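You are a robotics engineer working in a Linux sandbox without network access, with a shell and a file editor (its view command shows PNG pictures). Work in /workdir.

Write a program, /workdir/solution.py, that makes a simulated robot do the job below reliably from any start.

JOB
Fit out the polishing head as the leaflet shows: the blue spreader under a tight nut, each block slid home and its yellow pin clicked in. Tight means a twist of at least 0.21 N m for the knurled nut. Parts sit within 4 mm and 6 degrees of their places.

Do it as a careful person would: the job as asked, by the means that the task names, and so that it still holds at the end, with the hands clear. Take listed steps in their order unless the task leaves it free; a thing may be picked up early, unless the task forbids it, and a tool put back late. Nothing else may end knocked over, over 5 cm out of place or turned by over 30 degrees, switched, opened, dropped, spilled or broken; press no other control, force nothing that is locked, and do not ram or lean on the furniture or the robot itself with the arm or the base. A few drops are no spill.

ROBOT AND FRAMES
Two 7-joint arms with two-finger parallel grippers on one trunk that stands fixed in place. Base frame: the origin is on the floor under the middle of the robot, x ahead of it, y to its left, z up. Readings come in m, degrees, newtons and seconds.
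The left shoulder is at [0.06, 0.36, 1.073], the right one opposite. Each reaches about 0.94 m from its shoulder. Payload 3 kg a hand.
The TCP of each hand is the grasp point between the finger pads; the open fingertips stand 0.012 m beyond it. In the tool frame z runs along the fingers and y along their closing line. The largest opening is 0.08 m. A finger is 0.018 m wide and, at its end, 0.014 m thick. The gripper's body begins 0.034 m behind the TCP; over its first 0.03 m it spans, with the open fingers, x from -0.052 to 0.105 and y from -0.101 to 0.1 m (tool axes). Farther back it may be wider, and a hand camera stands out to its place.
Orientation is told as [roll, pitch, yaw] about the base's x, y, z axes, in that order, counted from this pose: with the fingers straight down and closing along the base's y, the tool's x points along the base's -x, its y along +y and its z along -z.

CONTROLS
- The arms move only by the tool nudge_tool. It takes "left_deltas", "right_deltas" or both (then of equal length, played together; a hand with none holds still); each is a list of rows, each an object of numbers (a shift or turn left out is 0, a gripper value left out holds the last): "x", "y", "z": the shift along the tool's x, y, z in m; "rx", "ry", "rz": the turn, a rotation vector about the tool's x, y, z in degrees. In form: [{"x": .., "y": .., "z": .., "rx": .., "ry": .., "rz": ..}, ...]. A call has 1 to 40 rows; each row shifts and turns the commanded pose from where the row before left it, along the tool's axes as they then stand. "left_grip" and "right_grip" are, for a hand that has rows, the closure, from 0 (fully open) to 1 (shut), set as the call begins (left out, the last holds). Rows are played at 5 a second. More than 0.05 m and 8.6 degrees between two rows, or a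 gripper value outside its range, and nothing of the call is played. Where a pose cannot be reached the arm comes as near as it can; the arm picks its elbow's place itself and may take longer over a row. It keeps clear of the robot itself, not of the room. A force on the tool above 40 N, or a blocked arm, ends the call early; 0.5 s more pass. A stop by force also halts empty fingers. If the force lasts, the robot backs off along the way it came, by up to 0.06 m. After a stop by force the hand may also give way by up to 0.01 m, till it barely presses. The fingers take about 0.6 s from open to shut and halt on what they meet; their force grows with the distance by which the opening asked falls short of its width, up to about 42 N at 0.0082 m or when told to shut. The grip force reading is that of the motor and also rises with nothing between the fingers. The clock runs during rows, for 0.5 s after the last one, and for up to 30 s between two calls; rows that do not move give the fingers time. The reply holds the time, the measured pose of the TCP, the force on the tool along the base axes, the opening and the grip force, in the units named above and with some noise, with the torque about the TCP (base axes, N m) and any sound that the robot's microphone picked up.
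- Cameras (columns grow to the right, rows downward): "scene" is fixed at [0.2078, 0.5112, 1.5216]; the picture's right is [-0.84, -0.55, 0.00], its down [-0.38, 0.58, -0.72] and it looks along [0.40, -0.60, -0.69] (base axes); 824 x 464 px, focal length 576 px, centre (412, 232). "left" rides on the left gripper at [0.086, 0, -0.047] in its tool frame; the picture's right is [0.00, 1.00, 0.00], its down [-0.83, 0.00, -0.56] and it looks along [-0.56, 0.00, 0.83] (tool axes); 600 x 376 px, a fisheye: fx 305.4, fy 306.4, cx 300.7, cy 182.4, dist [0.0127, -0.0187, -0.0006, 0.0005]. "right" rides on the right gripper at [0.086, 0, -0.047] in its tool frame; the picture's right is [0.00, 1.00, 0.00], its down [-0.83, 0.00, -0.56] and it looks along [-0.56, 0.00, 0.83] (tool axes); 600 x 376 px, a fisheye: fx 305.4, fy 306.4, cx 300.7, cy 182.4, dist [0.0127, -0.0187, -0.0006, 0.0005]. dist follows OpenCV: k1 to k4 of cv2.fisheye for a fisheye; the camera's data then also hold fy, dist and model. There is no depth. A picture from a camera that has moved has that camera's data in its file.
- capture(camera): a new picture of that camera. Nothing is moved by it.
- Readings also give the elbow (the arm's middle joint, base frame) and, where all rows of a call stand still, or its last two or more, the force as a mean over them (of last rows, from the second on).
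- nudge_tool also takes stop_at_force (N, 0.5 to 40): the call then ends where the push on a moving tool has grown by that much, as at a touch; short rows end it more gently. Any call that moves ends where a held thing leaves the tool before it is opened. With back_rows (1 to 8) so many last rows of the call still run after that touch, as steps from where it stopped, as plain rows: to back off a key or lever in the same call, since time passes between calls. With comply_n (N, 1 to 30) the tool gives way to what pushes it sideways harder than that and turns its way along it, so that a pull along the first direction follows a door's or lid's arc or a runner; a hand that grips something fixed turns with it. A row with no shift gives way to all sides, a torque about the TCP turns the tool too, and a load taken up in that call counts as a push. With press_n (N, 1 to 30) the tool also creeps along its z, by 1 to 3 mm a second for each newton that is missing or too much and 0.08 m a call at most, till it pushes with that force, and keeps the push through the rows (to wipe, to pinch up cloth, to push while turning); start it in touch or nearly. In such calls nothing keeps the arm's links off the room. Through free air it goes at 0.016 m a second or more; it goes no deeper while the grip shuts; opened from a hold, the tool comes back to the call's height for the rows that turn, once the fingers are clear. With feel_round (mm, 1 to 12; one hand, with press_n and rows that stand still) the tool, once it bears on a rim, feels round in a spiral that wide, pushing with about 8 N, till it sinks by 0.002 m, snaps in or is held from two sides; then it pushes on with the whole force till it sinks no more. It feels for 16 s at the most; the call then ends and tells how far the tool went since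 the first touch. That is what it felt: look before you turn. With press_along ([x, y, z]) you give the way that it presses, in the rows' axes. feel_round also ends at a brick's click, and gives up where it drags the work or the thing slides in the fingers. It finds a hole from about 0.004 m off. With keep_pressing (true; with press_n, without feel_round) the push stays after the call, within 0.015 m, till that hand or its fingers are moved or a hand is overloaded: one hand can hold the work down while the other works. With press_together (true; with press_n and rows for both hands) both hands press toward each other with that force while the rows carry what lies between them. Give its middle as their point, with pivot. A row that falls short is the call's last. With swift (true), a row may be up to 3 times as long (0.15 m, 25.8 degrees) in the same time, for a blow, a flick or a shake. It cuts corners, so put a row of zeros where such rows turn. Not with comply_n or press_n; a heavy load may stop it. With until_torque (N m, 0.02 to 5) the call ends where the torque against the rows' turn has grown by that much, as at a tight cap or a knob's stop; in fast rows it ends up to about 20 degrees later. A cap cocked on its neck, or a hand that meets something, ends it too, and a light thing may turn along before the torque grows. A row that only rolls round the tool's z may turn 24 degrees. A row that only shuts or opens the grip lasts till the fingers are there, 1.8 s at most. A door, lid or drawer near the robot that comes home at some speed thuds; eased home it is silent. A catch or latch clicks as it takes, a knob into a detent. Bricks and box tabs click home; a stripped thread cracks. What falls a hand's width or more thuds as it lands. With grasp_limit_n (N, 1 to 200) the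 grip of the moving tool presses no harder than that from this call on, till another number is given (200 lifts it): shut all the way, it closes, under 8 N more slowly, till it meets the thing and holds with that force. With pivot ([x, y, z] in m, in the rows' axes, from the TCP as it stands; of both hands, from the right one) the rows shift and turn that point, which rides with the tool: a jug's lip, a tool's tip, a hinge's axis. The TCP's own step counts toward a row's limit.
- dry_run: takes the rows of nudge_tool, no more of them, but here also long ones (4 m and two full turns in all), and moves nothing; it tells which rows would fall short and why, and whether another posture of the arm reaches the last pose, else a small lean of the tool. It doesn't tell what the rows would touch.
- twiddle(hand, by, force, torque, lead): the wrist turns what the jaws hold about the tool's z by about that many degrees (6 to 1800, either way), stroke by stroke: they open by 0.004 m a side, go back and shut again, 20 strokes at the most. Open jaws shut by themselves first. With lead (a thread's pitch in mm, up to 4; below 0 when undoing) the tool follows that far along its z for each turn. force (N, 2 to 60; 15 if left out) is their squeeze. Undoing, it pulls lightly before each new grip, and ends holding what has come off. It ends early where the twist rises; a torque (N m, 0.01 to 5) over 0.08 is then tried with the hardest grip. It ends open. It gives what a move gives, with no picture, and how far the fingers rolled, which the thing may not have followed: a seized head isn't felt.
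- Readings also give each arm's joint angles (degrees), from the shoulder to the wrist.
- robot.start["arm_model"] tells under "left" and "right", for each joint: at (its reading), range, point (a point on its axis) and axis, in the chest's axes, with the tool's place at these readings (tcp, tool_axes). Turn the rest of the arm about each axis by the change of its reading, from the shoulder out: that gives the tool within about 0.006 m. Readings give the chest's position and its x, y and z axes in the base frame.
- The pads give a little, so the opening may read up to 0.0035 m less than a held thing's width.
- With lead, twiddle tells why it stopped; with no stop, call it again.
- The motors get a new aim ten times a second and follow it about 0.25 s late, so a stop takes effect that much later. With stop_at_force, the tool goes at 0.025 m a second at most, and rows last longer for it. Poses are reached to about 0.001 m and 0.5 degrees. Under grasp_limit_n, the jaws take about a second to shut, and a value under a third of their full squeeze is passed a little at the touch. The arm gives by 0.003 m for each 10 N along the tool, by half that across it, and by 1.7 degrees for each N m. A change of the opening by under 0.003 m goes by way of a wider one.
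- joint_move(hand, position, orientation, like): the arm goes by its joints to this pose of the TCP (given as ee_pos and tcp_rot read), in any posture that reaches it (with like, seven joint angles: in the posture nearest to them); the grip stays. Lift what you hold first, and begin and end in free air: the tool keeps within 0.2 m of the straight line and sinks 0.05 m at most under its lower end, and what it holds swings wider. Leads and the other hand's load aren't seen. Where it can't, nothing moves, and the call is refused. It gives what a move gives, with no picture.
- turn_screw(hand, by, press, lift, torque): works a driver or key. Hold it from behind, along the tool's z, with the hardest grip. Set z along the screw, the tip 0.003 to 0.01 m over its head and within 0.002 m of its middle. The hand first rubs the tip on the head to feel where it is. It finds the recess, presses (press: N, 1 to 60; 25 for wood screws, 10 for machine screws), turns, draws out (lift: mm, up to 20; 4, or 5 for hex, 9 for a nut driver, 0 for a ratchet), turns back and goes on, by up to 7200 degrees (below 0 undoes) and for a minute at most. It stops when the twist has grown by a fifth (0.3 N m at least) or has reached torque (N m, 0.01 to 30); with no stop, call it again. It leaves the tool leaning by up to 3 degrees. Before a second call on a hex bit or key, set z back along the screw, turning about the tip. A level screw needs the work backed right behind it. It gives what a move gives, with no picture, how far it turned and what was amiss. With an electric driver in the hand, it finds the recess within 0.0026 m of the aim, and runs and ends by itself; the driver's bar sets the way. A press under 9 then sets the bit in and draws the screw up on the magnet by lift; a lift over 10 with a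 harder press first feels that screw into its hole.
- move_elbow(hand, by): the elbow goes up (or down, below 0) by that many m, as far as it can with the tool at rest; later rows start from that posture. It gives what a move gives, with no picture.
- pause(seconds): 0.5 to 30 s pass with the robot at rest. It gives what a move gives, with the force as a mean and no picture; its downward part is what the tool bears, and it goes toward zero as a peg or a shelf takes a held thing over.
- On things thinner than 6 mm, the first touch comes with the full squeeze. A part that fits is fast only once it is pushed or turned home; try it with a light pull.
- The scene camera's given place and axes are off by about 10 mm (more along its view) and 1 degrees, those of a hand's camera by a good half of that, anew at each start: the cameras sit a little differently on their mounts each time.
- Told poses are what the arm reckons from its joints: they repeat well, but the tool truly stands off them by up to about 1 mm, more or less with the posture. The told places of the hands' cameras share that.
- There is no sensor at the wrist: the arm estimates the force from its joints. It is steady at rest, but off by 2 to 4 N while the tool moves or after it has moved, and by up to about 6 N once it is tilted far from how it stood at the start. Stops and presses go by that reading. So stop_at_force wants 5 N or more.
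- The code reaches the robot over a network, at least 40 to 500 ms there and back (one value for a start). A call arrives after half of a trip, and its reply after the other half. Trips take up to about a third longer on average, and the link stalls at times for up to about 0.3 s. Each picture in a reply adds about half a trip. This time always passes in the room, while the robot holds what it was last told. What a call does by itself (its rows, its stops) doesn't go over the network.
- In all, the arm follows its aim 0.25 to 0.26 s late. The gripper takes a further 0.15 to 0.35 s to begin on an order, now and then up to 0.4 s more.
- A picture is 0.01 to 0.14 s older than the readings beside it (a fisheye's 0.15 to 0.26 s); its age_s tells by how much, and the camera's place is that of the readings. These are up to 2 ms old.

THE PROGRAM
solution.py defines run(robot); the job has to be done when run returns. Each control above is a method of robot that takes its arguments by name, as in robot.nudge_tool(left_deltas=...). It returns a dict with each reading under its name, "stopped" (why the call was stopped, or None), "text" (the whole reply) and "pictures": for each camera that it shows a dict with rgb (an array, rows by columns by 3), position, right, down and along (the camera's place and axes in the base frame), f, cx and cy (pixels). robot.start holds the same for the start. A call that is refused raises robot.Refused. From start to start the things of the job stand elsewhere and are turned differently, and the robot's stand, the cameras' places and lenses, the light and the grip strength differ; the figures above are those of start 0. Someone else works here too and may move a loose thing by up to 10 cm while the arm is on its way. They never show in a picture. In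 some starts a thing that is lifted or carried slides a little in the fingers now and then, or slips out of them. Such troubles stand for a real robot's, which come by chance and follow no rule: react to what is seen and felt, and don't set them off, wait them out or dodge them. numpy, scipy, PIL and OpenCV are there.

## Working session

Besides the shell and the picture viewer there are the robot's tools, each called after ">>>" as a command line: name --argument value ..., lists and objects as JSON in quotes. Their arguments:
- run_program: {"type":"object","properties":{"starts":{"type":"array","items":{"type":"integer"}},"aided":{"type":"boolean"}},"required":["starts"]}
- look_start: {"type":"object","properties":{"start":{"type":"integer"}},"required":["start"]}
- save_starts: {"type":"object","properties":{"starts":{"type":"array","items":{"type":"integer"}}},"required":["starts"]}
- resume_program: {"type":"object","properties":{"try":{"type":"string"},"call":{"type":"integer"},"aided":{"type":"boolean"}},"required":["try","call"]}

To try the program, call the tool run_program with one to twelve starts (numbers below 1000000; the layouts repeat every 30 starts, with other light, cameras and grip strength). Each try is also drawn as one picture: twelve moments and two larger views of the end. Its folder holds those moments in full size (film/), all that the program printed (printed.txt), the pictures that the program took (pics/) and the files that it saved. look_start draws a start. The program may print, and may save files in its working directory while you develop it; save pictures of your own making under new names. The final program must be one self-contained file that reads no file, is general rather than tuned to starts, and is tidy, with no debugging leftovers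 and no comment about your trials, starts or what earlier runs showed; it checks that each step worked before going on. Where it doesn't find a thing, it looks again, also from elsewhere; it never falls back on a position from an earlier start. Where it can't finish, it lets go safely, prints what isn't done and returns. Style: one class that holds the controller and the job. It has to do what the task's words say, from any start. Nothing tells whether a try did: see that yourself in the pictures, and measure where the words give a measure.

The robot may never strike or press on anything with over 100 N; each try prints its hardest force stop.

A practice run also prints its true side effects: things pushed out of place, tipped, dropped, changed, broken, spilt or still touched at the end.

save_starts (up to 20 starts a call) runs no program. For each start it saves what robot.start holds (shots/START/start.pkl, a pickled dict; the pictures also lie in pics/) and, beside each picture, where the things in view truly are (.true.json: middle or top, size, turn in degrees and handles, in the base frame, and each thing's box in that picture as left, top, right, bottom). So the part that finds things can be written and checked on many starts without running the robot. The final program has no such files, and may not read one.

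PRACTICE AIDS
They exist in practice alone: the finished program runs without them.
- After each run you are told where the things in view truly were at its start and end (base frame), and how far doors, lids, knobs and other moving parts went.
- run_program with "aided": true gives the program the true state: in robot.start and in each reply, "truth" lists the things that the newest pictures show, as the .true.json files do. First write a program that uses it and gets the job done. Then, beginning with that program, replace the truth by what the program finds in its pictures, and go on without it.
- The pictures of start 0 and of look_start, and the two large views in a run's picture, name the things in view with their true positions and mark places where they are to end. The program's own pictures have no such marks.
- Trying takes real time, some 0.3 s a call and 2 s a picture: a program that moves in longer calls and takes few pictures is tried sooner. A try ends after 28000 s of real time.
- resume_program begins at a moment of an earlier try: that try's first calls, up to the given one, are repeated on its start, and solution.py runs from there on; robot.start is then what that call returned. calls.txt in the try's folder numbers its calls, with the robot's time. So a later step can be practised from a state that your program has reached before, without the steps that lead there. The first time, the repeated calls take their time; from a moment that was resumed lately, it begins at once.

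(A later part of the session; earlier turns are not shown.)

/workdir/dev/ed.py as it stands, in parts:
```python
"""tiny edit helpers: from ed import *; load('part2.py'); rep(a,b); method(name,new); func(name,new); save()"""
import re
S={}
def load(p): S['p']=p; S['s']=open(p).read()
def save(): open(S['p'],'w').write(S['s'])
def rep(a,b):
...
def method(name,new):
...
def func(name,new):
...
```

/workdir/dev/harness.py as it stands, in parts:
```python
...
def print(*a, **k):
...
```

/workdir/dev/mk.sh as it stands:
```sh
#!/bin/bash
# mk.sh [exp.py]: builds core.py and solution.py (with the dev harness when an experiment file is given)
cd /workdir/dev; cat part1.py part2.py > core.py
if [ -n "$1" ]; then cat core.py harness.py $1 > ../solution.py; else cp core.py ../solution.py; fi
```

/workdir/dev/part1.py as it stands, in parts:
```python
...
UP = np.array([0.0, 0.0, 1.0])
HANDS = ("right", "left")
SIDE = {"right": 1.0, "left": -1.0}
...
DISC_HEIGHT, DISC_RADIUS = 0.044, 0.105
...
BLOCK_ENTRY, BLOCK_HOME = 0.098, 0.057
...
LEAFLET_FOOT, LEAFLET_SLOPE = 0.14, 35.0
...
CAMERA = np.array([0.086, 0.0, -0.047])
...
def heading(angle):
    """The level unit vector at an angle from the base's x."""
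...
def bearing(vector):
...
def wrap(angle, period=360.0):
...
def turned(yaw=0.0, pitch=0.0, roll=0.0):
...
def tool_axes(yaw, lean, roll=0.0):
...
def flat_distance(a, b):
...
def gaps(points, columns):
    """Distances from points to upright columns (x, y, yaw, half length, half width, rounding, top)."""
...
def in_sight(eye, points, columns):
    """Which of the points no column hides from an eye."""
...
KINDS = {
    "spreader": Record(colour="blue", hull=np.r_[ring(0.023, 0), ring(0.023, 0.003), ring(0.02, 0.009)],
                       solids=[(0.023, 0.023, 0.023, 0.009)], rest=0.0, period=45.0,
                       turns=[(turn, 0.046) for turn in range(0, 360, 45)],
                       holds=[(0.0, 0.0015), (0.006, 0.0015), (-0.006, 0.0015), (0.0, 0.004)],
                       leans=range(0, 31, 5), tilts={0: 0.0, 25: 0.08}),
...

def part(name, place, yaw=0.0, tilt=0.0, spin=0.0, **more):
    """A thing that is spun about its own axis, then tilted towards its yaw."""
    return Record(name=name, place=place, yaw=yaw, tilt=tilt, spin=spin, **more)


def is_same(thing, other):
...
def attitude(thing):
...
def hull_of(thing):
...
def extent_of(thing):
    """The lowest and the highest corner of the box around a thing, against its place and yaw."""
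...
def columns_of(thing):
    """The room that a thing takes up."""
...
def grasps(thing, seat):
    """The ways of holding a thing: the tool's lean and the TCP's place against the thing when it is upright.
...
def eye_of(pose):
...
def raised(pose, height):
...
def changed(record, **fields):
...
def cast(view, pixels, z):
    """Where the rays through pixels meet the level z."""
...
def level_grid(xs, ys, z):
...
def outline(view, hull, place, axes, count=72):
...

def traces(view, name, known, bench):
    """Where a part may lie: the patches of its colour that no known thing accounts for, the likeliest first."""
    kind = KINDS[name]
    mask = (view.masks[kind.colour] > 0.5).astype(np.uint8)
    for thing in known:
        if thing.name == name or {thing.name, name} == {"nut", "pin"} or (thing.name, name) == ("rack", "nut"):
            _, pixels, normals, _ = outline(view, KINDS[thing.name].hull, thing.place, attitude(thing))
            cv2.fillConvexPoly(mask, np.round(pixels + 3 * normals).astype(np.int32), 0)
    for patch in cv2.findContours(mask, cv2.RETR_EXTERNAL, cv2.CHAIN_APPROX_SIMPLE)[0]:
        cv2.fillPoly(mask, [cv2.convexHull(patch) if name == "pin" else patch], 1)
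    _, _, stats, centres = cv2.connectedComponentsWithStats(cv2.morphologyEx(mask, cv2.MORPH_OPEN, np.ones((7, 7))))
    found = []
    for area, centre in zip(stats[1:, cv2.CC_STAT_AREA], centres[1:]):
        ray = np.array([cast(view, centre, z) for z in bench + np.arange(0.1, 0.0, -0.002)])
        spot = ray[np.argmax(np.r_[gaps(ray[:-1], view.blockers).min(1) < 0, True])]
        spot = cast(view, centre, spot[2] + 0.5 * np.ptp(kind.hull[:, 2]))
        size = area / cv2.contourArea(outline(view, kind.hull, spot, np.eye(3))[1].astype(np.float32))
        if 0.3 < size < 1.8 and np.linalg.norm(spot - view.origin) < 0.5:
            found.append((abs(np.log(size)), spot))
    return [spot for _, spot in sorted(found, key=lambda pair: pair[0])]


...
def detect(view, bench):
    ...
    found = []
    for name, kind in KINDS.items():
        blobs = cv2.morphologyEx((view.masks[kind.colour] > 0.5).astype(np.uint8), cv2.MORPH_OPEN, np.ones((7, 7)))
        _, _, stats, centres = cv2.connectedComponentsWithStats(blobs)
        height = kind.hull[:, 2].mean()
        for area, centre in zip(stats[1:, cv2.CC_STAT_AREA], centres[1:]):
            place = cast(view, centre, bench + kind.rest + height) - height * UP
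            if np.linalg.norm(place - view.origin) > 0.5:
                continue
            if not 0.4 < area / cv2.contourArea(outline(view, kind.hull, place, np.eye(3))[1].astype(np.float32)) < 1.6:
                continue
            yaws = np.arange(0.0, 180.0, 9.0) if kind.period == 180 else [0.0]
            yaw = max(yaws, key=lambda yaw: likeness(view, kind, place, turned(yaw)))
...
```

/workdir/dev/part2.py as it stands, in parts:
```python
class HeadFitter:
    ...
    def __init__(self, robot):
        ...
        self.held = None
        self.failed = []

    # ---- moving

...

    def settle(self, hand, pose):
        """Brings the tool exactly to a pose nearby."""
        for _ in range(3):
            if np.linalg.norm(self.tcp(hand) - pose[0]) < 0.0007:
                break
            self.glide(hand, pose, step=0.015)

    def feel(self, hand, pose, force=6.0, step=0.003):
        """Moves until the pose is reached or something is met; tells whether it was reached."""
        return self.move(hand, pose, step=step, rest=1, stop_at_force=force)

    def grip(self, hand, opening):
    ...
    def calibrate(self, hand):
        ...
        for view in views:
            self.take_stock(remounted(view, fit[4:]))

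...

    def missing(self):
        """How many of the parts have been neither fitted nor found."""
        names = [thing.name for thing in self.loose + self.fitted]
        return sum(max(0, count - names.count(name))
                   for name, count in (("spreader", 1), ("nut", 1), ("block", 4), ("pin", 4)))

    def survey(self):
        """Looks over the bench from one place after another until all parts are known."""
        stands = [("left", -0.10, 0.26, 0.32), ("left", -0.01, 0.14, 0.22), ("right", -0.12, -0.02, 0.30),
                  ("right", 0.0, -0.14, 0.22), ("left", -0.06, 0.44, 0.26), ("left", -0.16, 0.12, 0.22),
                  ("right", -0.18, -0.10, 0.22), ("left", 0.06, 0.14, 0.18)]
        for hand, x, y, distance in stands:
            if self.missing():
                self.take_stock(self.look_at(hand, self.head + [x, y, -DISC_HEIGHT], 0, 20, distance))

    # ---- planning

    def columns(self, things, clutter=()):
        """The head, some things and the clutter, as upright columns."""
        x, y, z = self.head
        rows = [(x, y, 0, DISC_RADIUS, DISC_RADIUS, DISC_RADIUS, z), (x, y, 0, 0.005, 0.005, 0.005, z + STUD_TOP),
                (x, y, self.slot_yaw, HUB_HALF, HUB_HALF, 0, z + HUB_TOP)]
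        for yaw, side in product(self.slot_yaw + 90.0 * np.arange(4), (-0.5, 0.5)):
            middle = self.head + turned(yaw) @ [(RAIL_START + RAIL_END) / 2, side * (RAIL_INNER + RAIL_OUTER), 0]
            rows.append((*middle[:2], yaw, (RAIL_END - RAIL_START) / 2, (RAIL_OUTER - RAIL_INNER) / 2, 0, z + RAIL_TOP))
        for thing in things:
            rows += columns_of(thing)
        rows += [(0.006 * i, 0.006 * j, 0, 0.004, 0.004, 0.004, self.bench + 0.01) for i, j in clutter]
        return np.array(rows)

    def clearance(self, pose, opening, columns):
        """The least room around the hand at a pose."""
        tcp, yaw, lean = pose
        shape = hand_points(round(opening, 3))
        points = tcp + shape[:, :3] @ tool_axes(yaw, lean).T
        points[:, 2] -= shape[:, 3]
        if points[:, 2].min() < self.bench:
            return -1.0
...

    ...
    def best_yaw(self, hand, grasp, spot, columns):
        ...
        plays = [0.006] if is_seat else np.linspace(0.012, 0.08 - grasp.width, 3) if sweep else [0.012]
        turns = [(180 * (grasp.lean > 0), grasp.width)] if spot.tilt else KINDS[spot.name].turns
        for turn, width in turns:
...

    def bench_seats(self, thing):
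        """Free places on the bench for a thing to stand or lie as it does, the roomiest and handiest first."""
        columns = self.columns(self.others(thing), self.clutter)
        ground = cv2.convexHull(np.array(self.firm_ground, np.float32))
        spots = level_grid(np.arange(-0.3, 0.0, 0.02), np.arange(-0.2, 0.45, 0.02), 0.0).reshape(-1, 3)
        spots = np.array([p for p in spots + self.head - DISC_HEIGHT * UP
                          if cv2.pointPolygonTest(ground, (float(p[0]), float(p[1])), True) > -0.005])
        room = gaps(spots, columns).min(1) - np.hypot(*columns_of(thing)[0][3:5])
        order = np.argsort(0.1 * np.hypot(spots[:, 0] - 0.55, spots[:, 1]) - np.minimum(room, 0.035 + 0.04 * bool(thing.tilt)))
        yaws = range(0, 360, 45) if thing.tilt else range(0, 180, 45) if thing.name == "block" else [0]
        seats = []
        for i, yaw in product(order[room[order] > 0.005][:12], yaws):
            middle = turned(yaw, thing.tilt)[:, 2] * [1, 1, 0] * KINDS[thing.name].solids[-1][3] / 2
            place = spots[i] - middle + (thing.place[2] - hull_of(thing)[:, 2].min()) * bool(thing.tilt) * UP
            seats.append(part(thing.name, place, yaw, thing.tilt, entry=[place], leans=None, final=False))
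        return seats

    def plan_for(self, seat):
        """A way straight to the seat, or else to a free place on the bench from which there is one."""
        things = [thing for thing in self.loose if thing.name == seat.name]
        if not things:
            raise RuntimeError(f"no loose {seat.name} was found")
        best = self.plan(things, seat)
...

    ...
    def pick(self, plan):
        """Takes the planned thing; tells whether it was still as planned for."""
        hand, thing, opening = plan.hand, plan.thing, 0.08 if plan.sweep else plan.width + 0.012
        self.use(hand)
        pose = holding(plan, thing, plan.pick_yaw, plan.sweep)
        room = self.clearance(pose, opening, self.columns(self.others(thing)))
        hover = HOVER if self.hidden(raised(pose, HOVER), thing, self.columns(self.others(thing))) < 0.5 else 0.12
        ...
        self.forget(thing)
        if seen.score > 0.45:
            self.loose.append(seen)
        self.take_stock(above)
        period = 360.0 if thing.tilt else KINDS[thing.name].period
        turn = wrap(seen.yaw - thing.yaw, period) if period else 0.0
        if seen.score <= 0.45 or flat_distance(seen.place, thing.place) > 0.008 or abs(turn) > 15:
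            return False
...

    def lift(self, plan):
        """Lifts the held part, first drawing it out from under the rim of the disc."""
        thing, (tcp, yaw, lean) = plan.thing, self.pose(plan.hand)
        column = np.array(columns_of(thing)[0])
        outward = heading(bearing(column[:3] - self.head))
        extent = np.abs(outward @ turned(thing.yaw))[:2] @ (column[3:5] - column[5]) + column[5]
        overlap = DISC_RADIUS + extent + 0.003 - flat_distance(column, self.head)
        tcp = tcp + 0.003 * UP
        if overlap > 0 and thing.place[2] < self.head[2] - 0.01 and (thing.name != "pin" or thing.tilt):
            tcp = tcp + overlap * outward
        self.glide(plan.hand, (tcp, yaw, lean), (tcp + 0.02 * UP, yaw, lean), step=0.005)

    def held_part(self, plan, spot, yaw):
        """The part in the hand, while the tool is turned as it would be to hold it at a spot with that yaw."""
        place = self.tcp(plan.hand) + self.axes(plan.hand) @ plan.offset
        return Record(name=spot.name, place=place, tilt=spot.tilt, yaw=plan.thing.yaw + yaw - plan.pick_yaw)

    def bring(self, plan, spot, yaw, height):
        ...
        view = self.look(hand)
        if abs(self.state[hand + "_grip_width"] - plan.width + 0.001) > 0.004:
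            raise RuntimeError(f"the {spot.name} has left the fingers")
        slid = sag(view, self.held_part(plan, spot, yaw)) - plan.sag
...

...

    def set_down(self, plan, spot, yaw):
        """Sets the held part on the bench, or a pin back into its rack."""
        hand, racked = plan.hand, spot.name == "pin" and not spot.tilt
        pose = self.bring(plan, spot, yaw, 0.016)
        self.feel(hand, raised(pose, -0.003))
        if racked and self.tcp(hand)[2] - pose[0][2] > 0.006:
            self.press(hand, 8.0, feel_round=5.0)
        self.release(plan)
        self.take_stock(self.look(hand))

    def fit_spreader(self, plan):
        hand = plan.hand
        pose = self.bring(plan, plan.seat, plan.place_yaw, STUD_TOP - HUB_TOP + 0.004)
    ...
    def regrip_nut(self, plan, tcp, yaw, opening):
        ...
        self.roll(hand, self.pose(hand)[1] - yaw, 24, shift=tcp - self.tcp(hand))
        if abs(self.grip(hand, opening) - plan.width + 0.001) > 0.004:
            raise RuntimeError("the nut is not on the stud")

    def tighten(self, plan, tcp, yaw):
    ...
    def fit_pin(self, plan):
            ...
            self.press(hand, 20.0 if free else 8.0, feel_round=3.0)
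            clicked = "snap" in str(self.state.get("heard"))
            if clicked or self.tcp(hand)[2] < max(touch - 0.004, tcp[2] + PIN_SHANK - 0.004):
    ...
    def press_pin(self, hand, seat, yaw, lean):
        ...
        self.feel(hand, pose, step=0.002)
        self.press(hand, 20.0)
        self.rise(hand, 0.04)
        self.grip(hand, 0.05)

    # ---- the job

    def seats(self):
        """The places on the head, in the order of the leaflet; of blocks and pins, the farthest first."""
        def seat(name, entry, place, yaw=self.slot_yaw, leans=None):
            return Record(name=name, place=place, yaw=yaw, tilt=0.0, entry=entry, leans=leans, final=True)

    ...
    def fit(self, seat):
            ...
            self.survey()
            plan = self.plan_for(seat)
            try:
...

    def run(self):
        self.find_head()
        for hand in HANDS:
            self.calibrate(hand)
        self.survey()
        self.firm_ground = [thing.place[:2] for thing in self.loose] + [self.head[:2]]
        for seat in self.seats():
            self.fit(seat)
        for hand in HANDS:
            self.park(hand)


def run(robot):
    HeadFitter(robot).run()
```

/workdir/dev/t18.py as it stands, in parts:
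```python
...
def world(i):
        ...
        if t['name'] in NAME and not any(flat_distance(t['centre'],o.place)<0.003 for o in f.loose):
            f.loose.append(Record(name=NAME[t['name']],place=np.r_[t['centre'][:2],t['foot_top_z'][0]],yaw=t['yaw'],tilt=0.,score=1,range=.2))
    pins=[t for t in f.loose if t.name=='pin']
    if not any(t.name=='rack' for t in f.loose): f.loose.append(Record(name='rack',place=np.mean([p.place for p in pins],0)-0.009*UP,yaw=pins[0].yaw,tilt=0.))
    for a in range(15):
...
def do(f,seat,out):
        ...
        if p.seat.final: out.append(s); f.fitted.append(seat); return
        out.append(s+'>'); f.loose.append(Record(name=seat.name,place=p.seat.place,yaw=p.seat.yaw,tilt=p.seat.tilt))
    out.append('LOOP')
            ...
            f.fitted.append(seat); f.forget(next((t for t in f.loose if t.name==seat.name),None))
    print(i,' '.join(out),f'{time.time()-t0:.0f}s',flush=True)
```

```bash
cd /workdir/dev; python - <<'EOF'
from ed import *
load('part1.py')
func('traces','''
def traces(view, name, known, bench):
    """Where a part may lie: the patches of its colour that no known thing accounts for, the likeliest first."""
    kind = KINDS[name]
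    mask = (view.masks[kind.colour] > 0.5).astype(np.uint8)
    for patch in cv2.findContours(mask, cv2.RETR_EXTERNAL, cv2.CHAIN_APPROX_SIMPLE)[0]:
        cv2.fillPoly(mask, [cv2.convexHull(patch) if name == "pin" else patch], 1)
    for thing in known:
        if thing.name in (name, *LOOKALIKES.get(name, ())):
            _, pixels, normals, _ = outline(view, KINDS[thing.name].hull, thing.place, attitude(thing))
            cv2.fillConvexPoly(mask, np.round(pixels + 3 * normals).astype(np.int32), 0)
    found = []
    for area, centre in blobs(mask):
        ray = np.array([cast(view, centre, z) for z in bench + np.arange(0.1, 0.0, -0.002)])
        ground = ray[np.argmax(np.r_[gaps(ray[:-1], view.blockers).min(1) < 0, True]), 2]
        spot = cast(view, centre, ground + 0.5 * np.ptp(kind.hull[:, 2]))
        size = area / outline_area(view, kind, spot)
        if 0.3 < size < 1.8 and np.linalg.norm(spot - view.origin) < 0.45:
            found.append((abs(np.log(size)), spot))
    return [spot for _, spot in sorted(found, key=lambda pair: pair[0])]
''')
rep('''def traces(view''','''def blobs(mask):
    """The area and the middle of each solid patch of a mask."""
    solid = cv2.morphologyEx(mask.astype(np.uint8), cv2.MORPH_OPEN, np.ones((7, 7)))
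    _, _, stats, centres = cv2.connectedComponentsWithStats(solid)
    return zip(stats[1:, cv2.CC_STAT_AREA], centres[1:])


def outline_area(view, kind, place):
    return cv2.contourArea(outline(view, kind.hull, place, np.eye(3))[1].astype(np.float32))


def traces(view''')
rep('''        blobs = cv2.morphologyEx((view.masks[kind.colour] > 0.5).astype(np.uint8), cv2.MORPH_OPEN, np.ones((7, 7)))
        _, _, stats, centres = cv2.connectedComponentsWithStats(blobs)
        height = kind.hull[:, 2].mean()
        for area, centre in zip(stats[1:, cv2.CC_STAT_AREA], centres[1:]):
            place = cast(view, centre, bench + kind.rest + height) - height * UP
            if np.linalg.norm(place - view.origin) > 0.5:
                continue
            if not 0.4 < area / cv2.contourArea(outline(view, kind.hull, place, np.eye(3))[1].astype(np.float32)) < 1.6:
                continue
''','''        height = kind.hull[:, 2].mean()
        for area, centre in blobs(view.masks[kind.colour] > 0.5):
            place = cast(view, centre, bench + kind.rest + height) - height * UP
            if np.linalg.norm(place - view.origin) > 0.5 or not 0.4 < area / outline_area(view, kind, place) < 1.6:
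                continue
''')
rep('''

def part(name''','''COUNTS = {"spreader": 1, "nut": 1, "block": 4, "pin": 4}
LOOKALIKES = {"nut": ("pin", "rack"), "pin": ("nut",)}


def part(name''')
save()

load('part2.py')
rep('''        self.failed = []
''','''        self.failed = []
        self.unsettled, self.last_seen = set(), None
''')
method('settle','''
    def settle(self, hand, pose):
        """Brings the tool exactly to a pose nearby."""
        for _ in range(3):
            if np.linalg.norm(self.tcp(hand) - pose[0]) < 0.0007:
                break
            self.glide(hand, pose, step=0.015)
        turn = Rotation.from_matrix(self.axes(hand).T @ tool_axes(*pose[1:])).magnitude()
        if np.linalg.norm(self.tcp(hand) - pose[0]) > 0.004 or np.degrees(turn) > 5:
            raise RuntimeError(f"the {hand} arm falls short of its aim")
''')
method('look_at','''
    def stand(self, hand, target, turn, lean, distance):
        """The pose from which a hand's camera looks at a point."""
        yaw = self.azimuth(hand, target) + SIDE[hand] * turn
        return target - tool_axes(yaw, lean) @ (CAMERA + distance * np.array([-0.5, 0.0, 0.866])), yaw, lean

    def look_at(self, hand, target, turn, lean, distance):
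        """Takes a picture of a point with open fingers, or from as near to it as the arm reaches."""
        self.use(hand)
        tcp, yaw, lean = self.stand(hand, target, turn, lean, distance)
        shoulder = self.arm[hand].shoulder
        way = heading(bearing(shoulder - target)) * np.sign(flat_distance(tcp, shoulder) - 0.55)
        for _ in range(20):
            if self.slack(hand, tcp, yaw, lean) < 0.04:
                tcp = tcp + 0.01 * way
        self.travel(hand, tcp, yaw, lean, opening=0.08)
        return self.look(hand)

    def look_down(self, target):
        """Takes a wide picture of a point with the nearer hand, as nearly from above as that reaches."""
        hand = self.nearer_hand(target)
        lean = next((lean for lean in range(20, -15, -5)
                     if self.slack(hand, *self.stand(hand, target, 0, lean, 0.26)) > 0.04), -15)
        return self.look_at(hand, target, 0, lean, 0.26)

    def nearer_hand(self, point):
        return min(HANDS, key=lambda hand: flat_distance(point, self.arm[hand].shoulder))
''')
method('take_stock','''
    def in_work_area(self, point):
        x, y, _ = point - self.head
        return -0.4 < x < LEAFLET_FOOT and -0.26 < y < 0.6

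    def is_astray(self, thing):
        """Whether a thing is anywhere but upright on the bench, or in the rack if it is a pin."""
        return bool(thing.tilt) or abs(thing.place[2] - self.bench - KINDS[thing.name].rest) > 0.003

    def take_stock(self, view):
        """Notes the loose things and the low clutter that a view shows around the head."""
        for old in list(self.loose):
            sight = self.among(view, old)
            if (np.linalg.norm(old.place - view.origin) < 0.3 and exposure(sight, old) > 0.95
                    and measure([sight], old).score < 0.3):
                self.forget(old)
        for thing in detect(self.among(view), self.bench):
            if not self.in_work_area(thing.place) or flat_distance(thing.place, self.head) < DISC_RADIUS:
                continue
            same = [old for old in self.loose if flat_distance(old.place, thing.place) < 0.02
                    and (old.name == "rack") == (thing.name == "rack")]
            if any(map(self.is_astray, same)) or (thing.name in self.unsettled and not same):
                continue
            if all(thing.score / thing.range > old.score / old.range or thing.range < 0.22 for old in same):
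                self.forget(*same)
                self.loose.append(thing)
        rows, columns = np.nonzero(cv2.erode(view.masks["salmon"], np.ones((3, 3))) > 0.7)
        points = cast(view, np.c_[columns, rows], self.bench + 0.005)
        steep = np.hypot(*(points - view.origin)[:, :2].T) < view.origin[2] - self.bench
        self.clutter.update(map(tuple, np.round(points[steep, :2] / 0.006).astype(int)))
''')
method('missing','''
    def missing(self):
        """The kinds of which a part has been neither fitted nor found."""
        names = [thing.name for thing in self.loose + self.fitted]
        return [name for name, count in COUNTS.items() if names.count(name) < count]

    def examine(self, view, name, spot):
        """Looks from three more sides at a spot that a view shows, and notes the part if it lies there."""
        def merit(pose):
            rays = np.array([eye_of(pose)] + [other.origin for other in views]) - spot
            rays /= np.linalg.norm(rays, axis=1)[:, None]
            return np.arccos(min((rays[1:] @ rays[0]).max(), 1.0)) - 1.5 * self.hidden(pose, guess, view.blockers)

        hand, views = self.nearer_hand(spot), [view]
        guess = part(name, spot - KINDS[name].hull.mean(0) + 0.005 * UP)
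        stands = [self.stand(hand, spot, turn, lean, 0.2) for turn, lean in product(range(-60, 181, 40), (-10, 5, 22))]
        stands = [pose for pose in stands
                  if self.slack(hand, *pose) > 0.03 and self.clearance(pose, 0.08, view.blockers) > 0.02]
        self.use(hand)
        for _ in range(min(3, len(stands))):
            self.travel(hand, *max(stands, key=merit), opening=0.08)
            views.append(changed(self.look(hand), blockers=view.blockers))
        thing = locate(views, name, spot, self.bench)
        if thing.score > 0.55 and not any(is_same(thing, other) for other in self.loose + self.fitted):
            self.loose.append(thing)
''')
method('survey','''
    def survey(self):
        """Looks over the bench from one place after another until all parts are known.

        Parts of an unsettled kind may have fallen and lie anyhow, so each is examined from several sides.
        """
        def take_in(view):
            self.take_stock(view)
            view = changed(view, blockers=self.columns(self.loose + self.fitted))
            for name in self.unsettled:
                for spot in traces(view, name, self.loose + self.fitted, self.bench):
                    if name in self.missing() and self.in_work_area(spot) and seen.count(nearest(spot)) < 2:
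                        seen.append(nearest(spot))
                        self.examine(view, name, spot)

        def nearest(spot):
            return next((old for old in seen if flat_distance(old, spot) < 0.02), tuple(spot))

        seen = []
        stands = [("left", -0.10, 0.26, 0.32), ("left", -0.01, 0.14, 0.22), ("right", -0.12, -0.02, 0.30),
                  ("right", 0.0, -0.14, 0.22), ("left", -0.06, 0.44, 0.26), ("left", -0.16, 0.12, 0.22),
                  ("right", -0.18, -0.10, 0.22), ("left", 0.06, 0.14, 0.18)]
        if self.last_seen is not None:
            around = [self.last_seen, *(self.head + [x, y, 0.0] for x, y in ((-0.15, 0.0), (0.04, 0.1), (0.04, -0.1)))]
            for target in sorted(around, key=lambda point: flat_distance(point, self.last_seen)):
                if self.missing():
                    take_in(self.look_down(np.r_[target[:2], self.bench + 0.03]))
        for hand, x, y, distance in stands:
            if self.missing():
                take_in(self.look_at(hand, self.head + [x, y, -DISC_HEIGHT], 0, 20, distance))
''')
rep('''        tcp, yaw, lean = pose
        return 1 - in_sight(tcp + tool_axes(yaw, lean) @ CAMERA, hull_of(thing), columns).mean()''','''        return 1 - in_sight(eye_of(pose), hull_of(thing), columns).mean()''')
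rep("[(180 * (grasp.lean > 0), grasp.width)]","[(180 * (grasp.way < 0), grasp.width)]")
method('plan','''
    def plan(self, things, seat, without=None, limit=np.inf):
        """The best way of taking one of the things and setting it on a seat with one hand, or None."""
        best, placings = None, {}
        present = self.others(without) if without else self.loose + self.fitted
        at_seat = self.columns(present, self.clutter)
        for thing in things:
            at_thing = self.columns(self.others(without or thing), self.clutter)
            for grasp, hand in product(grasps(thing, seat), HANDS):
                cost = grasp.cost + 3 * (np.linalg.norm(self.tcp(hand) - self.arm[hand].rest) < 0.02)
                if cost >= limit or (thing.tilt and self.best_yaw(hand, grasp, thing, at_thing)[1] is None):
                    continue
                key = (hand, grasp.lean, grasp.way, grasp.shift, grasp.height, grasp.width)
                if key not in placings:
                    placings[key] = self.best_yaw(hand, grasp, seat, at_seat)
                placing, place_yaw = placings[key]
                if cost + placing < limit:
                    picking, pick_yaw = self.best_yaw(hand, grasp, thing, at_thing)
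                    if cost + placing + picking < limit:
                        limit = cost + placing + picking
                        best = changed(grasp, hand=hand, cost=limit, thing=thing, seat=seat,
                                       pick_yaw=pick_yaw, place_yaw=place_yaw)
        return best
''')
method('bench_seats','''
    def bench_seats(self, thing):
        """Free places on the bench for a thing, the roomiest and handiest first.

        A tilted pin is to lie flat there. Another tilted thing is raised so far that it falls upright.
        """
        tilt = 90 if thing.name == "pin" and 0 < thing.tilt < 180 else max(0, thing.tilt - 65)
        low, high = extent_of(changed(thing, tilt=tilt))
        columns = self.columns(self.others(thing), self.clutter)
        ground = cv2.convexHull(np.array(self.firm_ground, np.float32))
        spots = level_grid(np.arange(-0.3, 0.0, 0.02), np.arange(-0.2, 0.45, 0.02), 0.0).reshape(-1, 3)
        spots = np.array([p for p in spots + self.head - DISC_HEIGHT * UP
                          if cv2.pointPolygonTest(ground, (float(p[0]), float(p[1])), True) > -0.005])
        room = gaps(spots, columns).min(1) - np.hypot(*(high - low)[:2]) / 2
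        order = np.argsort(0.1 * np.hypot(spots[:, 0] - 0.55, spots[:, 1]) - np.minimum(room, 0.075 if tilt else 0.035))
        yaws = range(0, 360, 45) if tilt else range(0, 180, 45) if thing.name == "block" else [0]
        seats = []
        for i, yaw in product(order[room[order] > 0.005][:12], yaws):
            place = spots[i] - turned(yaw) @ np.r_[(low + high)[:2] / 2, low[2]]
            seats.append(part(thing.name, place, yaw, tilt, thing.spin * bool(tilt), entry=[place], leans=None, final=False))
        return seats
''')
method('plan_for','''
    def plan_among(self, thing, seats, without=None, limit=np.inf):
        """The best way of taking a thing to any of the seats, or None."""
        best = None
        for seat in seats:
            best = self.plan([thing], seat, without, best.cost - 10 if best else limit) or best
        return best

    def plan_by_bench(self, thing, seats, limit=np.inf):
        """A way to a free place on the bench from which the thing can go on to one of the seats, or None."""
        for stop in self.bench_seats(thing):
            there = part(stop.name, stop.place, stop.yaw, 90 * (stop.name == "pin" and stop.tilt > 0))
            first = self.plan([thing], stop, limit=limit)
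            if first and self.plan_among(there, seats, thing, limit):
                return first
        return None

    def plan_for(self, seats):
        """The next move towards the open seats of a kind. What has gone astray is cleared up first."""
        things = [thing for thing in self.loose if thing.name == seats[0].name]
        for thing in filter(self.is_astray, things):
            straight = thing.name == "pin" and thing.tilt in (0, 90)
            for limit in (60, np.inf):
                plan = (straight and self.plan_among(thing, seats, thing, limit)
                        or (thing.place[2] > self.bench + 0.003 or thing.tilt) and self.plan_by_bench(thing, seats, limit))
                if plan:
                    return plan
        things = [thing for thing in things if not self.is_astray(thing)]
        best = self.plan(things, seats[0])
        for thing in things:
            if thing.name != "pin" and (best is None or best.cost > 70):
                first = self.plan_by_bench(thing, seats[:1], best.cost - 20 if best else np.inf)
                if first:
                    return first
        if best is None:
            raise RuntimeError(f"no {seats[0].name} could be found and brought to its place")
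        return best
''')
rep('''        hand, thing, opening = plan.hand, plan.thing, 0.08 if plan.sweep else plan.width + 0.012
        self.use(hand)
''','''        hand, thing, opening = plan.hand, plan.thing, 0.08 if plan.sweep else plan.width + 0.012
        self.last_seen = thing.place
        self.use(hand)
''')
rep('''        if seen.score > 0.45:
            self.loose.append(seen)
        self.take_stock(above)
''','''        if seen.score > 0.45:
            self.loose.append(seen)
        self.take_stock(above)
        if thing.name == "spreader" and seen.score > 0.45 and not thing.tilt and seen.star < 0.02:
            raise RuntimeError("the spreader lies upside down")
''')
method('lift','''
    def lift(self, plan):
        """Lifts the held part, first drawing it out from under the rim of the disc or the lips of the rails."""
        thing, (tcp, yaw, lean) = plan.thing, self.pose(plan.hand)
        column = np.array(columns_of(thing)[0])
        outward = heading(bearing(column[:3] - self.head))
        extent = np.abs(outward @ turned(thing.yaw))[:2] @ (column[3:5] - column[5]) + column[5]
        clear = 0.0
        if thing.place[2] < self.head[2] - 0.02 and (thing.name != "pin" or self.is_astray(thing)):
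            clear, tcp = DISC_RADIUS + extent + 0.003, tcp + 0.003 * UP
        elif thing.name == "block" and thing.place[2] < self.head[2] + 0.003:
            clear = BLOCK_ENTRY
        tcp = tcp + max(0.0, clear - flat_distance(column, self.head)) * outward
        self.glide(plan.hand, (tcp, yaw, lean), (tcp + 0.02 * UP, yaw, lean), step=0.005)
''')
rep("return Record(name=spot.name, place=place, tilt=spot.tilt, yaw=plan.thing.yaw + yaw - plan.pick_yaw)",
    "return part(spot.name, place, plan.thing.yaw + yaw - plan.pick_yaw, spot.tilt, plan.thing.spin)")
method('set_down','''
    def set_down(self, plan, spot, yaw):
        """Sets the held part on the bench, or back where it was taken from."""
        hand = plan.hand
        pose = self.bring(plan, spot, yaw, 0.016)
        self.feel(hand, raised(pose, -0.003))
        if spot.name == "pin" and not self.is_astray(spot) and self.tcp(hand)[2] - pose[0][2] > 0.006:
            self.press(hand, 8.0, feel_round=5.0)
        self.release(plan)
        self.last_seen = spot.place
        self.take_stock(self.look(hand))
''')
rep('''        self.press(hand, 20.0)
        self.rise(hand, 0.04)
        self.grip(hand, 0.05)
''','''        self.press(hand, 20.0)
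        home = self.heard_click() or self.tcp(hand)[2] < pose[0][2] + 0.002
        self.rise(hand, 0.04)
        self.grip(hand, 0.05)
        if not home:
            raise RuntimeError("the pin did not click in")

    def heard_click(self):
        return "snap" in str(self.state.get("heard"))
''')
rep('''clicked = "snap" in str(self.state.get("heard"))''','''clicked = self.heard_click()''')
rep("return Record(name=name, place=place, yaw=yaw, tilt=0.0, entry=entry, leans=leans, final=True)","return part(name, place, yaw, entry=entry, leans=leans, final=True)")
method('recover','''
    def holds(self, plan):
        return abs(self.state[plan.hand + "_grip_width"] - plan.width + 0.001) < 0.004

    def recover(self, plan):
        """Puts back what is still held, takes the hand up, and marks the pose at which it went wrong."""
        hand = plan.hand
        self.unsettled.add(plan.thing.name)
        self.last_seen = self.tcp(hand)
        if not self.held or self.holds(plan):
            at_seat = flat_distance(self.tcp(hand), plan.seat.place) < flat_distance(self.tcp(hand), plan.thing.place)
            self.failed.append((hand, plan.seat.place, plan.place_yaw) if at_seat else (hand, plan.thing.place, plan.pick_yaw))
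        try:
            if self.held and self.holds(plan):
                self.rise(hand, 0.02)
                self.set_down(plan, plan.thing, plan.pick_yaw)
        except (RuntimeError, self.robot.Refused) as trouble:
            print("Trouble:", trouble)
        self.held = None
        self.grip(hand, min(0.08, self.state[hand + "_grip_width"] + 0.008))
        self.move(hand, raised(self.pose(hand), max(0.0, self.bench + 0.14 - self.tcp(hand)[2])), step=0.012)
''')
rep('''        if abs(self.state[hand + "_grip_width"] - plan.width + 0.001) > 0.004:
            raise RuntimeError(f"the {spot.name} has left the fingers")''','''        if not self.holds(plan):
            raise RuntimeError(f"the {spot.name} has left the fingers")''')
rep('''        if abs(self.grip(hand, opening) - plan.width + 0.001) > 0.004:
            raise RuntimeError("the nut is not on the stud")''','''        self.grip(hand, opening)
        if not self.holds(plan):
            raise RuntimeError("the nut is not on the stud")''')
method('fit','''
    def shows_seated(self, hand, view, seat):
        """Whether a view shows the part on a seat."""
        view = self.among(view, seat)
        place = seat.place + self.head_error(hand, view, seat.place)
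        seen = measure([view], changed(seat, place=place))
        askew = seat.name == "block" and abs(wrap(seen.yaw - seat.yaw, 180.0)) > 6
        return seen.score > 0.45 and flat_distance(seen.place, place) < 0.004 and not askew

    def is_seated(self, hand, view, seat):
        """Whether the part is on a seat; where the view leaves a doubt, the hand looks again from elsewhere."""
        return self.shows_seated(hand, view, seat) or any(
            self.shows_seated(hand, self.look_at(hand, self.head, turn, lean, 0.2), seat)
            for turn, lean in ((0, 15), (90, 10), (170, 8)))

    def fit(self, seats):
        """Fits a part on one of the open seats of its kind, starting afresh after any trouble."""
        fitters = {"spreader": self.fit_spreader, "nut": self.fit_nut, "block": self.fit_block, "pin": self.fit_pin}
        for _ in range(12):
            plan = self.plan_for(seats)
            try:
                if self.pick(plan):
                    if plan.seat.final:
                        fitters[plan.seat.name](plan)
                        if not self.is_seated(plan.hand, self.look(plan.hand), plan.seat):
                            raise RuntimeError(f"the {plan.seat.name} is not in its place")
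                        self.fitted.append(plan.seat)
                        return
                    self.set_down(plan, plan.seat, plan.place_yaw)
            except (RuntimeError, self.robot.Refused) as trouble:
                print("Trouble:", trouble)
                self.recover(plan)
            self.survey()
        raise RuntimeError(f"the {seats[0].name} could not be fitted")
''')
method('check','''
    def open_seats(self, seats):
        return [seat for seat in seats if not any(seat is done for done in self.fitted)]

    def inspect(self):
        """Looks over the head and strikes out the parts that are no longer in their places."""
        hand, view = self.nearer_hand(self.head), self.look_down(self.head)
        self.fitted = [seat for seat in self.fitted if self.is_seated(hand, view, seat)]
        self.last_seen = self.head

    def fit_out(self):
        self.find_head()
        for hand in HANDS:
            self.calibrate(hand)
        self.survey()
        self.firm_ground = [thing.place[:2] for thing in self.loose] + [self.head[:2]]
        self.unsettled = {"pin", *self.missing()}
        seats = self.seats()
        for _ in range(3):
            self.survey()
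            while todo := self.open_seats(seats):
                self.fit([seat for seat in todo if seat.name == todo[0].name])
            self.inspect()
            if not self.open_seats(seats):
                return

    def withdraw(self, hand):
        try:
            self.park(hand)
        except (RuntimeError, self.robot.Refused) as trouble:
            print("Trouble:", trouble)
''')
method('run','''
    def run(self):
        try:
            self.fit_out()
        except (RuntimeError, self.robot.Refused) as trouble:
            print("Giving up:", trouble)
        for hand in sorted(HANDS, key=lambda hand: -flat_distance(self.tcp(hand), self.arm[hand].rest)):
            self.withdraw(hand)
        names = [seat.name for seat in self.fitted]
        undone = [f"{count - names.count(name)} x {name}" for name, count in COUNTS.items() if names.count(name) < count]
        print("Not fitted: " + ", ".join(undone) if undone else "The polishing head is fitted out.")

''')
save()
load('t18.py')
S['s']=S['s'].replace("Record(name=NAME[t['name']],place=np.r_[t['centre'][:2],t['foot_top_z'][0]],yaw=t['yaw'],tilt=0.,score=1,range=.2)","part(NAME[t['name']],np.r_[t['centre'][:2],t['foot_top_z'][0]],t['yaw'],score=1,range=.2)").replace("Record(name='rack',place=np.mean([p.place for p in pins],0)-0.009*UP,yaw=pins[0].yaw,tilt=0.)","part('rack',np.mean([p.place for p in pins],0)-0.009*UP,pins[0].yaw)").replace("f.plan_for(seat)","f.plan_for([seat])").replace("Record(name=seat.name,place=p.seat.place,yaw=p.seat.yaw,tilt=p.seat.tilt)","part(seat.name,p.seat.place,p.seat.yaw,p.seat.tilt)")
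save()
EOF
./mk.sh exp2.py; python t18.py "range(30)"; python - <<'EOF'
import sys; sys.path.insert(0,'/workdir/dev')
import os; os.chdir('/workdir/dev')
from t18 import *
P=np.array([t.place-world(i).head for i in range(30) for t in world(i).loose]); print(P.min(0),P.max(0))
EOF
```

```text
0 sR nR bR10 bR bR bL30L(63,s22) pR5 pR pR pR 0s
1 sL> sR nL> nR bR30 bR25 bR15 bL> bR pR30 pR20 pR pR 1s
2 sL nL bL bR bL bL pL pR pR pR 0s
3 sR nR bR15 bR15 bR bR20 pR20 pR15 pR pR 0s
4 sR5 nL> nR bR35(65,s8) bR20L bR bL25L pR30(75,s5) pR15xd10(99,s5) pRxd10 pRxd-10 4s
5 sR15 nR bR35(64,s8) bR20L bL10 bL25L pR30(75,s4) pR20d10 pR pR 1s
6 sR nR bR bR bR bR pR pR pR pR 0s
7 sR nR bR5 bR bR bR5 pR pR pR pR 0s
8 sR nR bR bR bR bR pR pR pR pR 0s
9 sR nL35x(98,s84)> nR bR30 bR20 bR bL> bR pR30 pR20 pR pR 3s
10 sL nL5> nL bL bR bR bL pL pR pR pR 0s
11 sL> sR nR bR25 bR20 bR bR15L pR20 pR15 pR pR 1s
12 sR nL bL15L bR20 bL bL pL20d-10 pR10 pR pR 1s
13 sL20 nL> nR-3(57,s6) bL35L(69,s21) bR30L(60,s28) bL bL15L pL40hd-20(136,s9) pR30xd10(87,s5) pL pR 1s
14 sR nR bR bR bL bR15 pR pR pR pR5 0s
15 sR5x nR bR bR bR5 bR10Lh pL pR10 pR25 pR30 1s
16 sR nR15Sh(144,s35)> nR bR15 bR15 bRL bR25 pR20 pR15 pR pR 2s
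17 sR5x nR bR bR bR bL pL pR5 pR5 pR5 1s
18 sL nL bR5 bR bL bL pR5 pR pR pR 0s
19 sR30x(60,s67) nR bR30 bR25 bR bL> bR pR30 pR20 pR pR 1s
20 sR10 nL> nR3 bL35L(69,s21) bR30L(60,s28) bL bL15L pL40hd-20(136,s9) pR30xd10(86,s5) pL pR 1s
21 sR5 nL> nR bR30 bR25 bR5 bR20(62,s53) pR30 pR20 pR pR 1s
22 sR nL bL bRh bL bLL pR pR5 pR5 pR5 0s
23 sL> sR5 nL> nR bR35(66,s8) bR20L bL10 bL20L pR30(75,s4) pR20d10 pR pR 1s
24 sR nR bR bR bR bR pR pR pR pRxd-10 1s
25 sR15 nR bR25 bR20 bL15 bL> bR pR30 pR20 pR pR 1s
26 sL> sR nL25xS(104,s79)> nR bR30 bR25 bR10 bR10 pR30 pR20 pR pR 3s
27 sR nL> nR bR30 bR25 bL15 bR25L(56,s66) pR30 pR20 pR pR 1s
28 sR10x nR bR bR bR bR5 pR pR pR pR 0s
29 sL15x nL> nR3 bL35L(70,s21) bR20L(71,s10) bL bL15L pL40hd-20(136,s9) pR30xd10(87,s5) pL pR 9s
[-0.212 -0.162 -0.044] [ 0.094  0.434 -0.035]
```

```bash
cd /workdir/dev; cat > t32.py <<'EOF'
from t18 import *
def sh(p): return f"{p.hand[0].upper()}{p.lean+p.way*p.thing.tilt:.0f}>{p.lean+p.way*p.seat.tilt:.0f}({p.cost:.0f})"
rng=np.random.default_rng(int(sys.argv[2])); stats=[]
for i in eval(sys.argv[1]):
    out=[];t0=time.time()
    for rep in range(4):
        f=world(i); seats=f.seats(); k=6+rng.integers(4)
        f.fitted=seats[:k]; pins=[t for t in f.loose if t.name=='pin']; rack=[t for t in f.loose if t.name=='rack']
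        f.loose=rack+pins[k-5:]
        while True:
            p=rack[0].place+rng.uniform(0,1)*(f.head-rack[0].place)+np.r_[rng.normal(0,.06,2),0]; p[2]=f.bench+.008
            t=part('pin',p,rng.uniform(0,360),90,score=1,range=.2); ends=np.array([p,p+.036*attitude(t)[:,2]])
            g=gaps(ends,f.columns(f.loose)).min()
            if g>0.008 and f.in_work_area(p): break
        f.loose.append(t); s=f'[{1000*g:.0f}]'; ok=False
        for _ in range(3):
            try: p=f.plan_for(seats[k:])
            except RuntimeError: break
            if p.thing is not t: break
            s+=sh(p)
            if p.seat.final: s+=f'h{[q is p.seat for q in seats].index(True)-6}'; ok=True; break
            f.forget(t); t=part('pin',p.seat.place,p.seat.yaw,p.seat.tilt); f.loose.append(t); s+='~'
        out.append(s+('' if ok else f'FAIL{np.round(t.place-f.head,2)[:2]}y{t.yaw:.0f}')); stats.append(ok)
    print(i,' '.join(out),f'{time.time()-t0:.0f}s',flush=True)
print(np.mean(stats))
EOF
(timeout 550 python t32.py "range(0,30,2)" 1 > a.txt &); timeout 550 python t32.py "range(1,30,2)" 2 > b.txt; sleep 5; cat a.txt b.txt
```

```text
0 [9]FAIL[-0.17 -0.06]y270 [49]R0>90(16)h2 [99]R0>90(14)h2 [36]R0>90(49)h2 5s
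2 [29]R-5>85(114)h2 [25]FAIL[-0.1 -0.1]y113 [14]R0>0(52)~L-10>80(22)h3 [21]R0>90(40)h2 17s
4 [16]R5>5(82)~R0>0(6)~L-20>70(53)h3 [33]R-15>75(22)h2 [60]L0>0(10)~L-20>70(53)h3 [49]R-5>85(32)h2 7s
6 [10]R0>90(15)h2 [50]R-15>-15(16)~R30>-60(20)h2 [47]R-5>85(90)h2 [27]R-5>85(74)h3 19s
8 [9]FAIL[-0.08 -0.11]y12 [12]R-5>-5(13)~R0>90(15)h2 [83]R50>-40(27)h2 [11]FAIL[-0.1  -0.06]y122 11s
10 [13]FAIL[-0.12 -0.08]y347 [23]R25>25(42)~L-15>75(23)h3 [70]L45>-45(25)h3 [27]R-10>80(74)h2 6s
12 [12]R0>0(12)~L30>-60(19)h3 [63]R0>90(19)h2 [20]R0>0(15)~L30>-60(19)h3 [40]R0>90(19)h2 1s
14 [49]R50>-40(27)h2 [28]R-5>-5(18)~R0>90(15)h2 [17]R0>0(56)~R0>90(15)h2 [9]R-10>-10(15)~R0>90(15)h2 3s
16 [54]R0>90(62)h3 [22]FAIL[-0.13  0.04]y270 [34]R0>90(18)h2 [30]R0>90(17)h2 27s
18 [13]FAIL[-0.18 -0.17]y357 [8]FAIL[-0.11  0.02]y74 [20]R0>90(13)h2 [29]R-5>-5(13)~R0>90(15)h2 11s
20 [13]R-5>85(49)h2 [32]FAIL[-0.13 -0.08]y293 [11]R0>0(50)~R-15>75(38)h2 [17]FAIL[-0.14 -0.06]y288 13s
22 [45]R15>15(15)~L0>90(13)h3 [24]FAIL[-0.12  0.04]y230 [45]R0>90(13)h2 [24]FAIL[-0.11  0.07]y53 15s
24 [18]R0>0(11)~L30>-60(33)h3 [53]R0>0(6)~L30>-60(33)h3 [16]FAIL[-0.03 -0.13]y153 [118]R20>20(17)~R0>90(14)h2 7s
26 [39]R40>-50(23)h2 [35]FAIL[-0.15 -0.05]y91 [27]FAIL[-0.16 -0.  ]y72 [10]FAIL[-0.07 -0.1 ]y132 20s
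28 [45]R0>0(7)~L-10>80(32)h3 [10]L5>5(12)~R0>90(15)h2 [15]FAIL[-0.12 -0.  ]y115 [27]R0>90(14)h2 9s
0.7166666666666667
1 [40]R0>90(120)h3 [48]FAIL[ 0.11 -0.1 ]y39 [41]FAIL[ 0.   -0.15]y14 [14]FAIL[-0.13 -0.01]y301 31s
3 [8]FAIL[0.14 0.01]y147 [17]R0>0(60)~R0>90(17)h2 [13]FAIL[-0.06  0.1 ]y200 [14]FAIL[-0.1   0.07]y67 14s
5 [42]R-5>85(20)h2 [28]R30>-60(19)h2 [23]FAIL[-0.13 -0.08]y295 [27]R10>10(23)~R-5>85(20)h2 8s
7 [26]FAIL[-0.02 -0.13]y350 [19]FAIL[-0.12  0.01]y106 [55]R35>-55(69)h3 [9]FAIL[-0.09 -0.07]y252 35s
9 [13]FAIL[-0.05 -0.11]y169 [24]R-5>85(20)h2 [25]R0>90(91)h2 [25]R0>90(16)h2 9s
11 [65]R0>90(20)h2 [35]R5>5(13)~R0>90(16)h2 [34]R0>90(61)h3 [46]FAIL[-0.14  0.06]y260 24s
13 [44]R0>0(6)~L-25>65(36)h3 [8]FAIL[-0.16 -0.12]y311 [75]R0>0(7)~L-25>65(36)h3 [16]R0>0(10)~L35>-55(24)h3 7s
15 [35]FAIL[-0.25 -0.17]y263 [26]R10>10(14)~R0>90(14)h2 [20]FAIL[-0.16 -0.08]y16 [19]FAIL[-0.14 -0.11]y121 8s
17 [60]R30>-60(19)h2 [35]L-10>80(23)h3 [32]R-10>80(36)h2 [12]FAIL[-0.05 -0.11]y321 6s
19 [19]FAIL[-0.14 -0.05]y335 [46]R50>-40(65)h2 [29]R5>5(13)~R-10>80(82)h3 [13]FAIL[-0.14 -0.09]y223 43s
21 [23]R0>90(129)h3 [61]R0>90(119)h3 [35]R0>90(19)h2 [28]R10>10(65)~R0>90(18)h2 36s
23 [30]R-5>85(42)h2 [9]FAIL[-0.11 -0.01]y221 [17]FAIL[-0.16  0.01]y53 [70]R0>0(7)~L-20>70(53)h3 14s
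25 [17]FAIL[-0.12 -0.1 ]y316 [80]FAIL[ 0.12 -0.15]y48 [22]R-5>85(18)h2 [28]R0>90(22)h2 8s
27 [54]R0>90(17)h2 [10]FAIL[-0.19  0.  ]y293 [17]R0>90(16)h2 [82]L-25>-25(52)~R0>90(18)h2 7s
29 [20]FAIL[-0.14 -0.1 ]y106 [59]R-10>80(40)h2 [10]FAIL[-0.1  -0.06]y288 [31]R-5>-5(11)~R-5>85(53)h2 13s
0.5666666666666667
```

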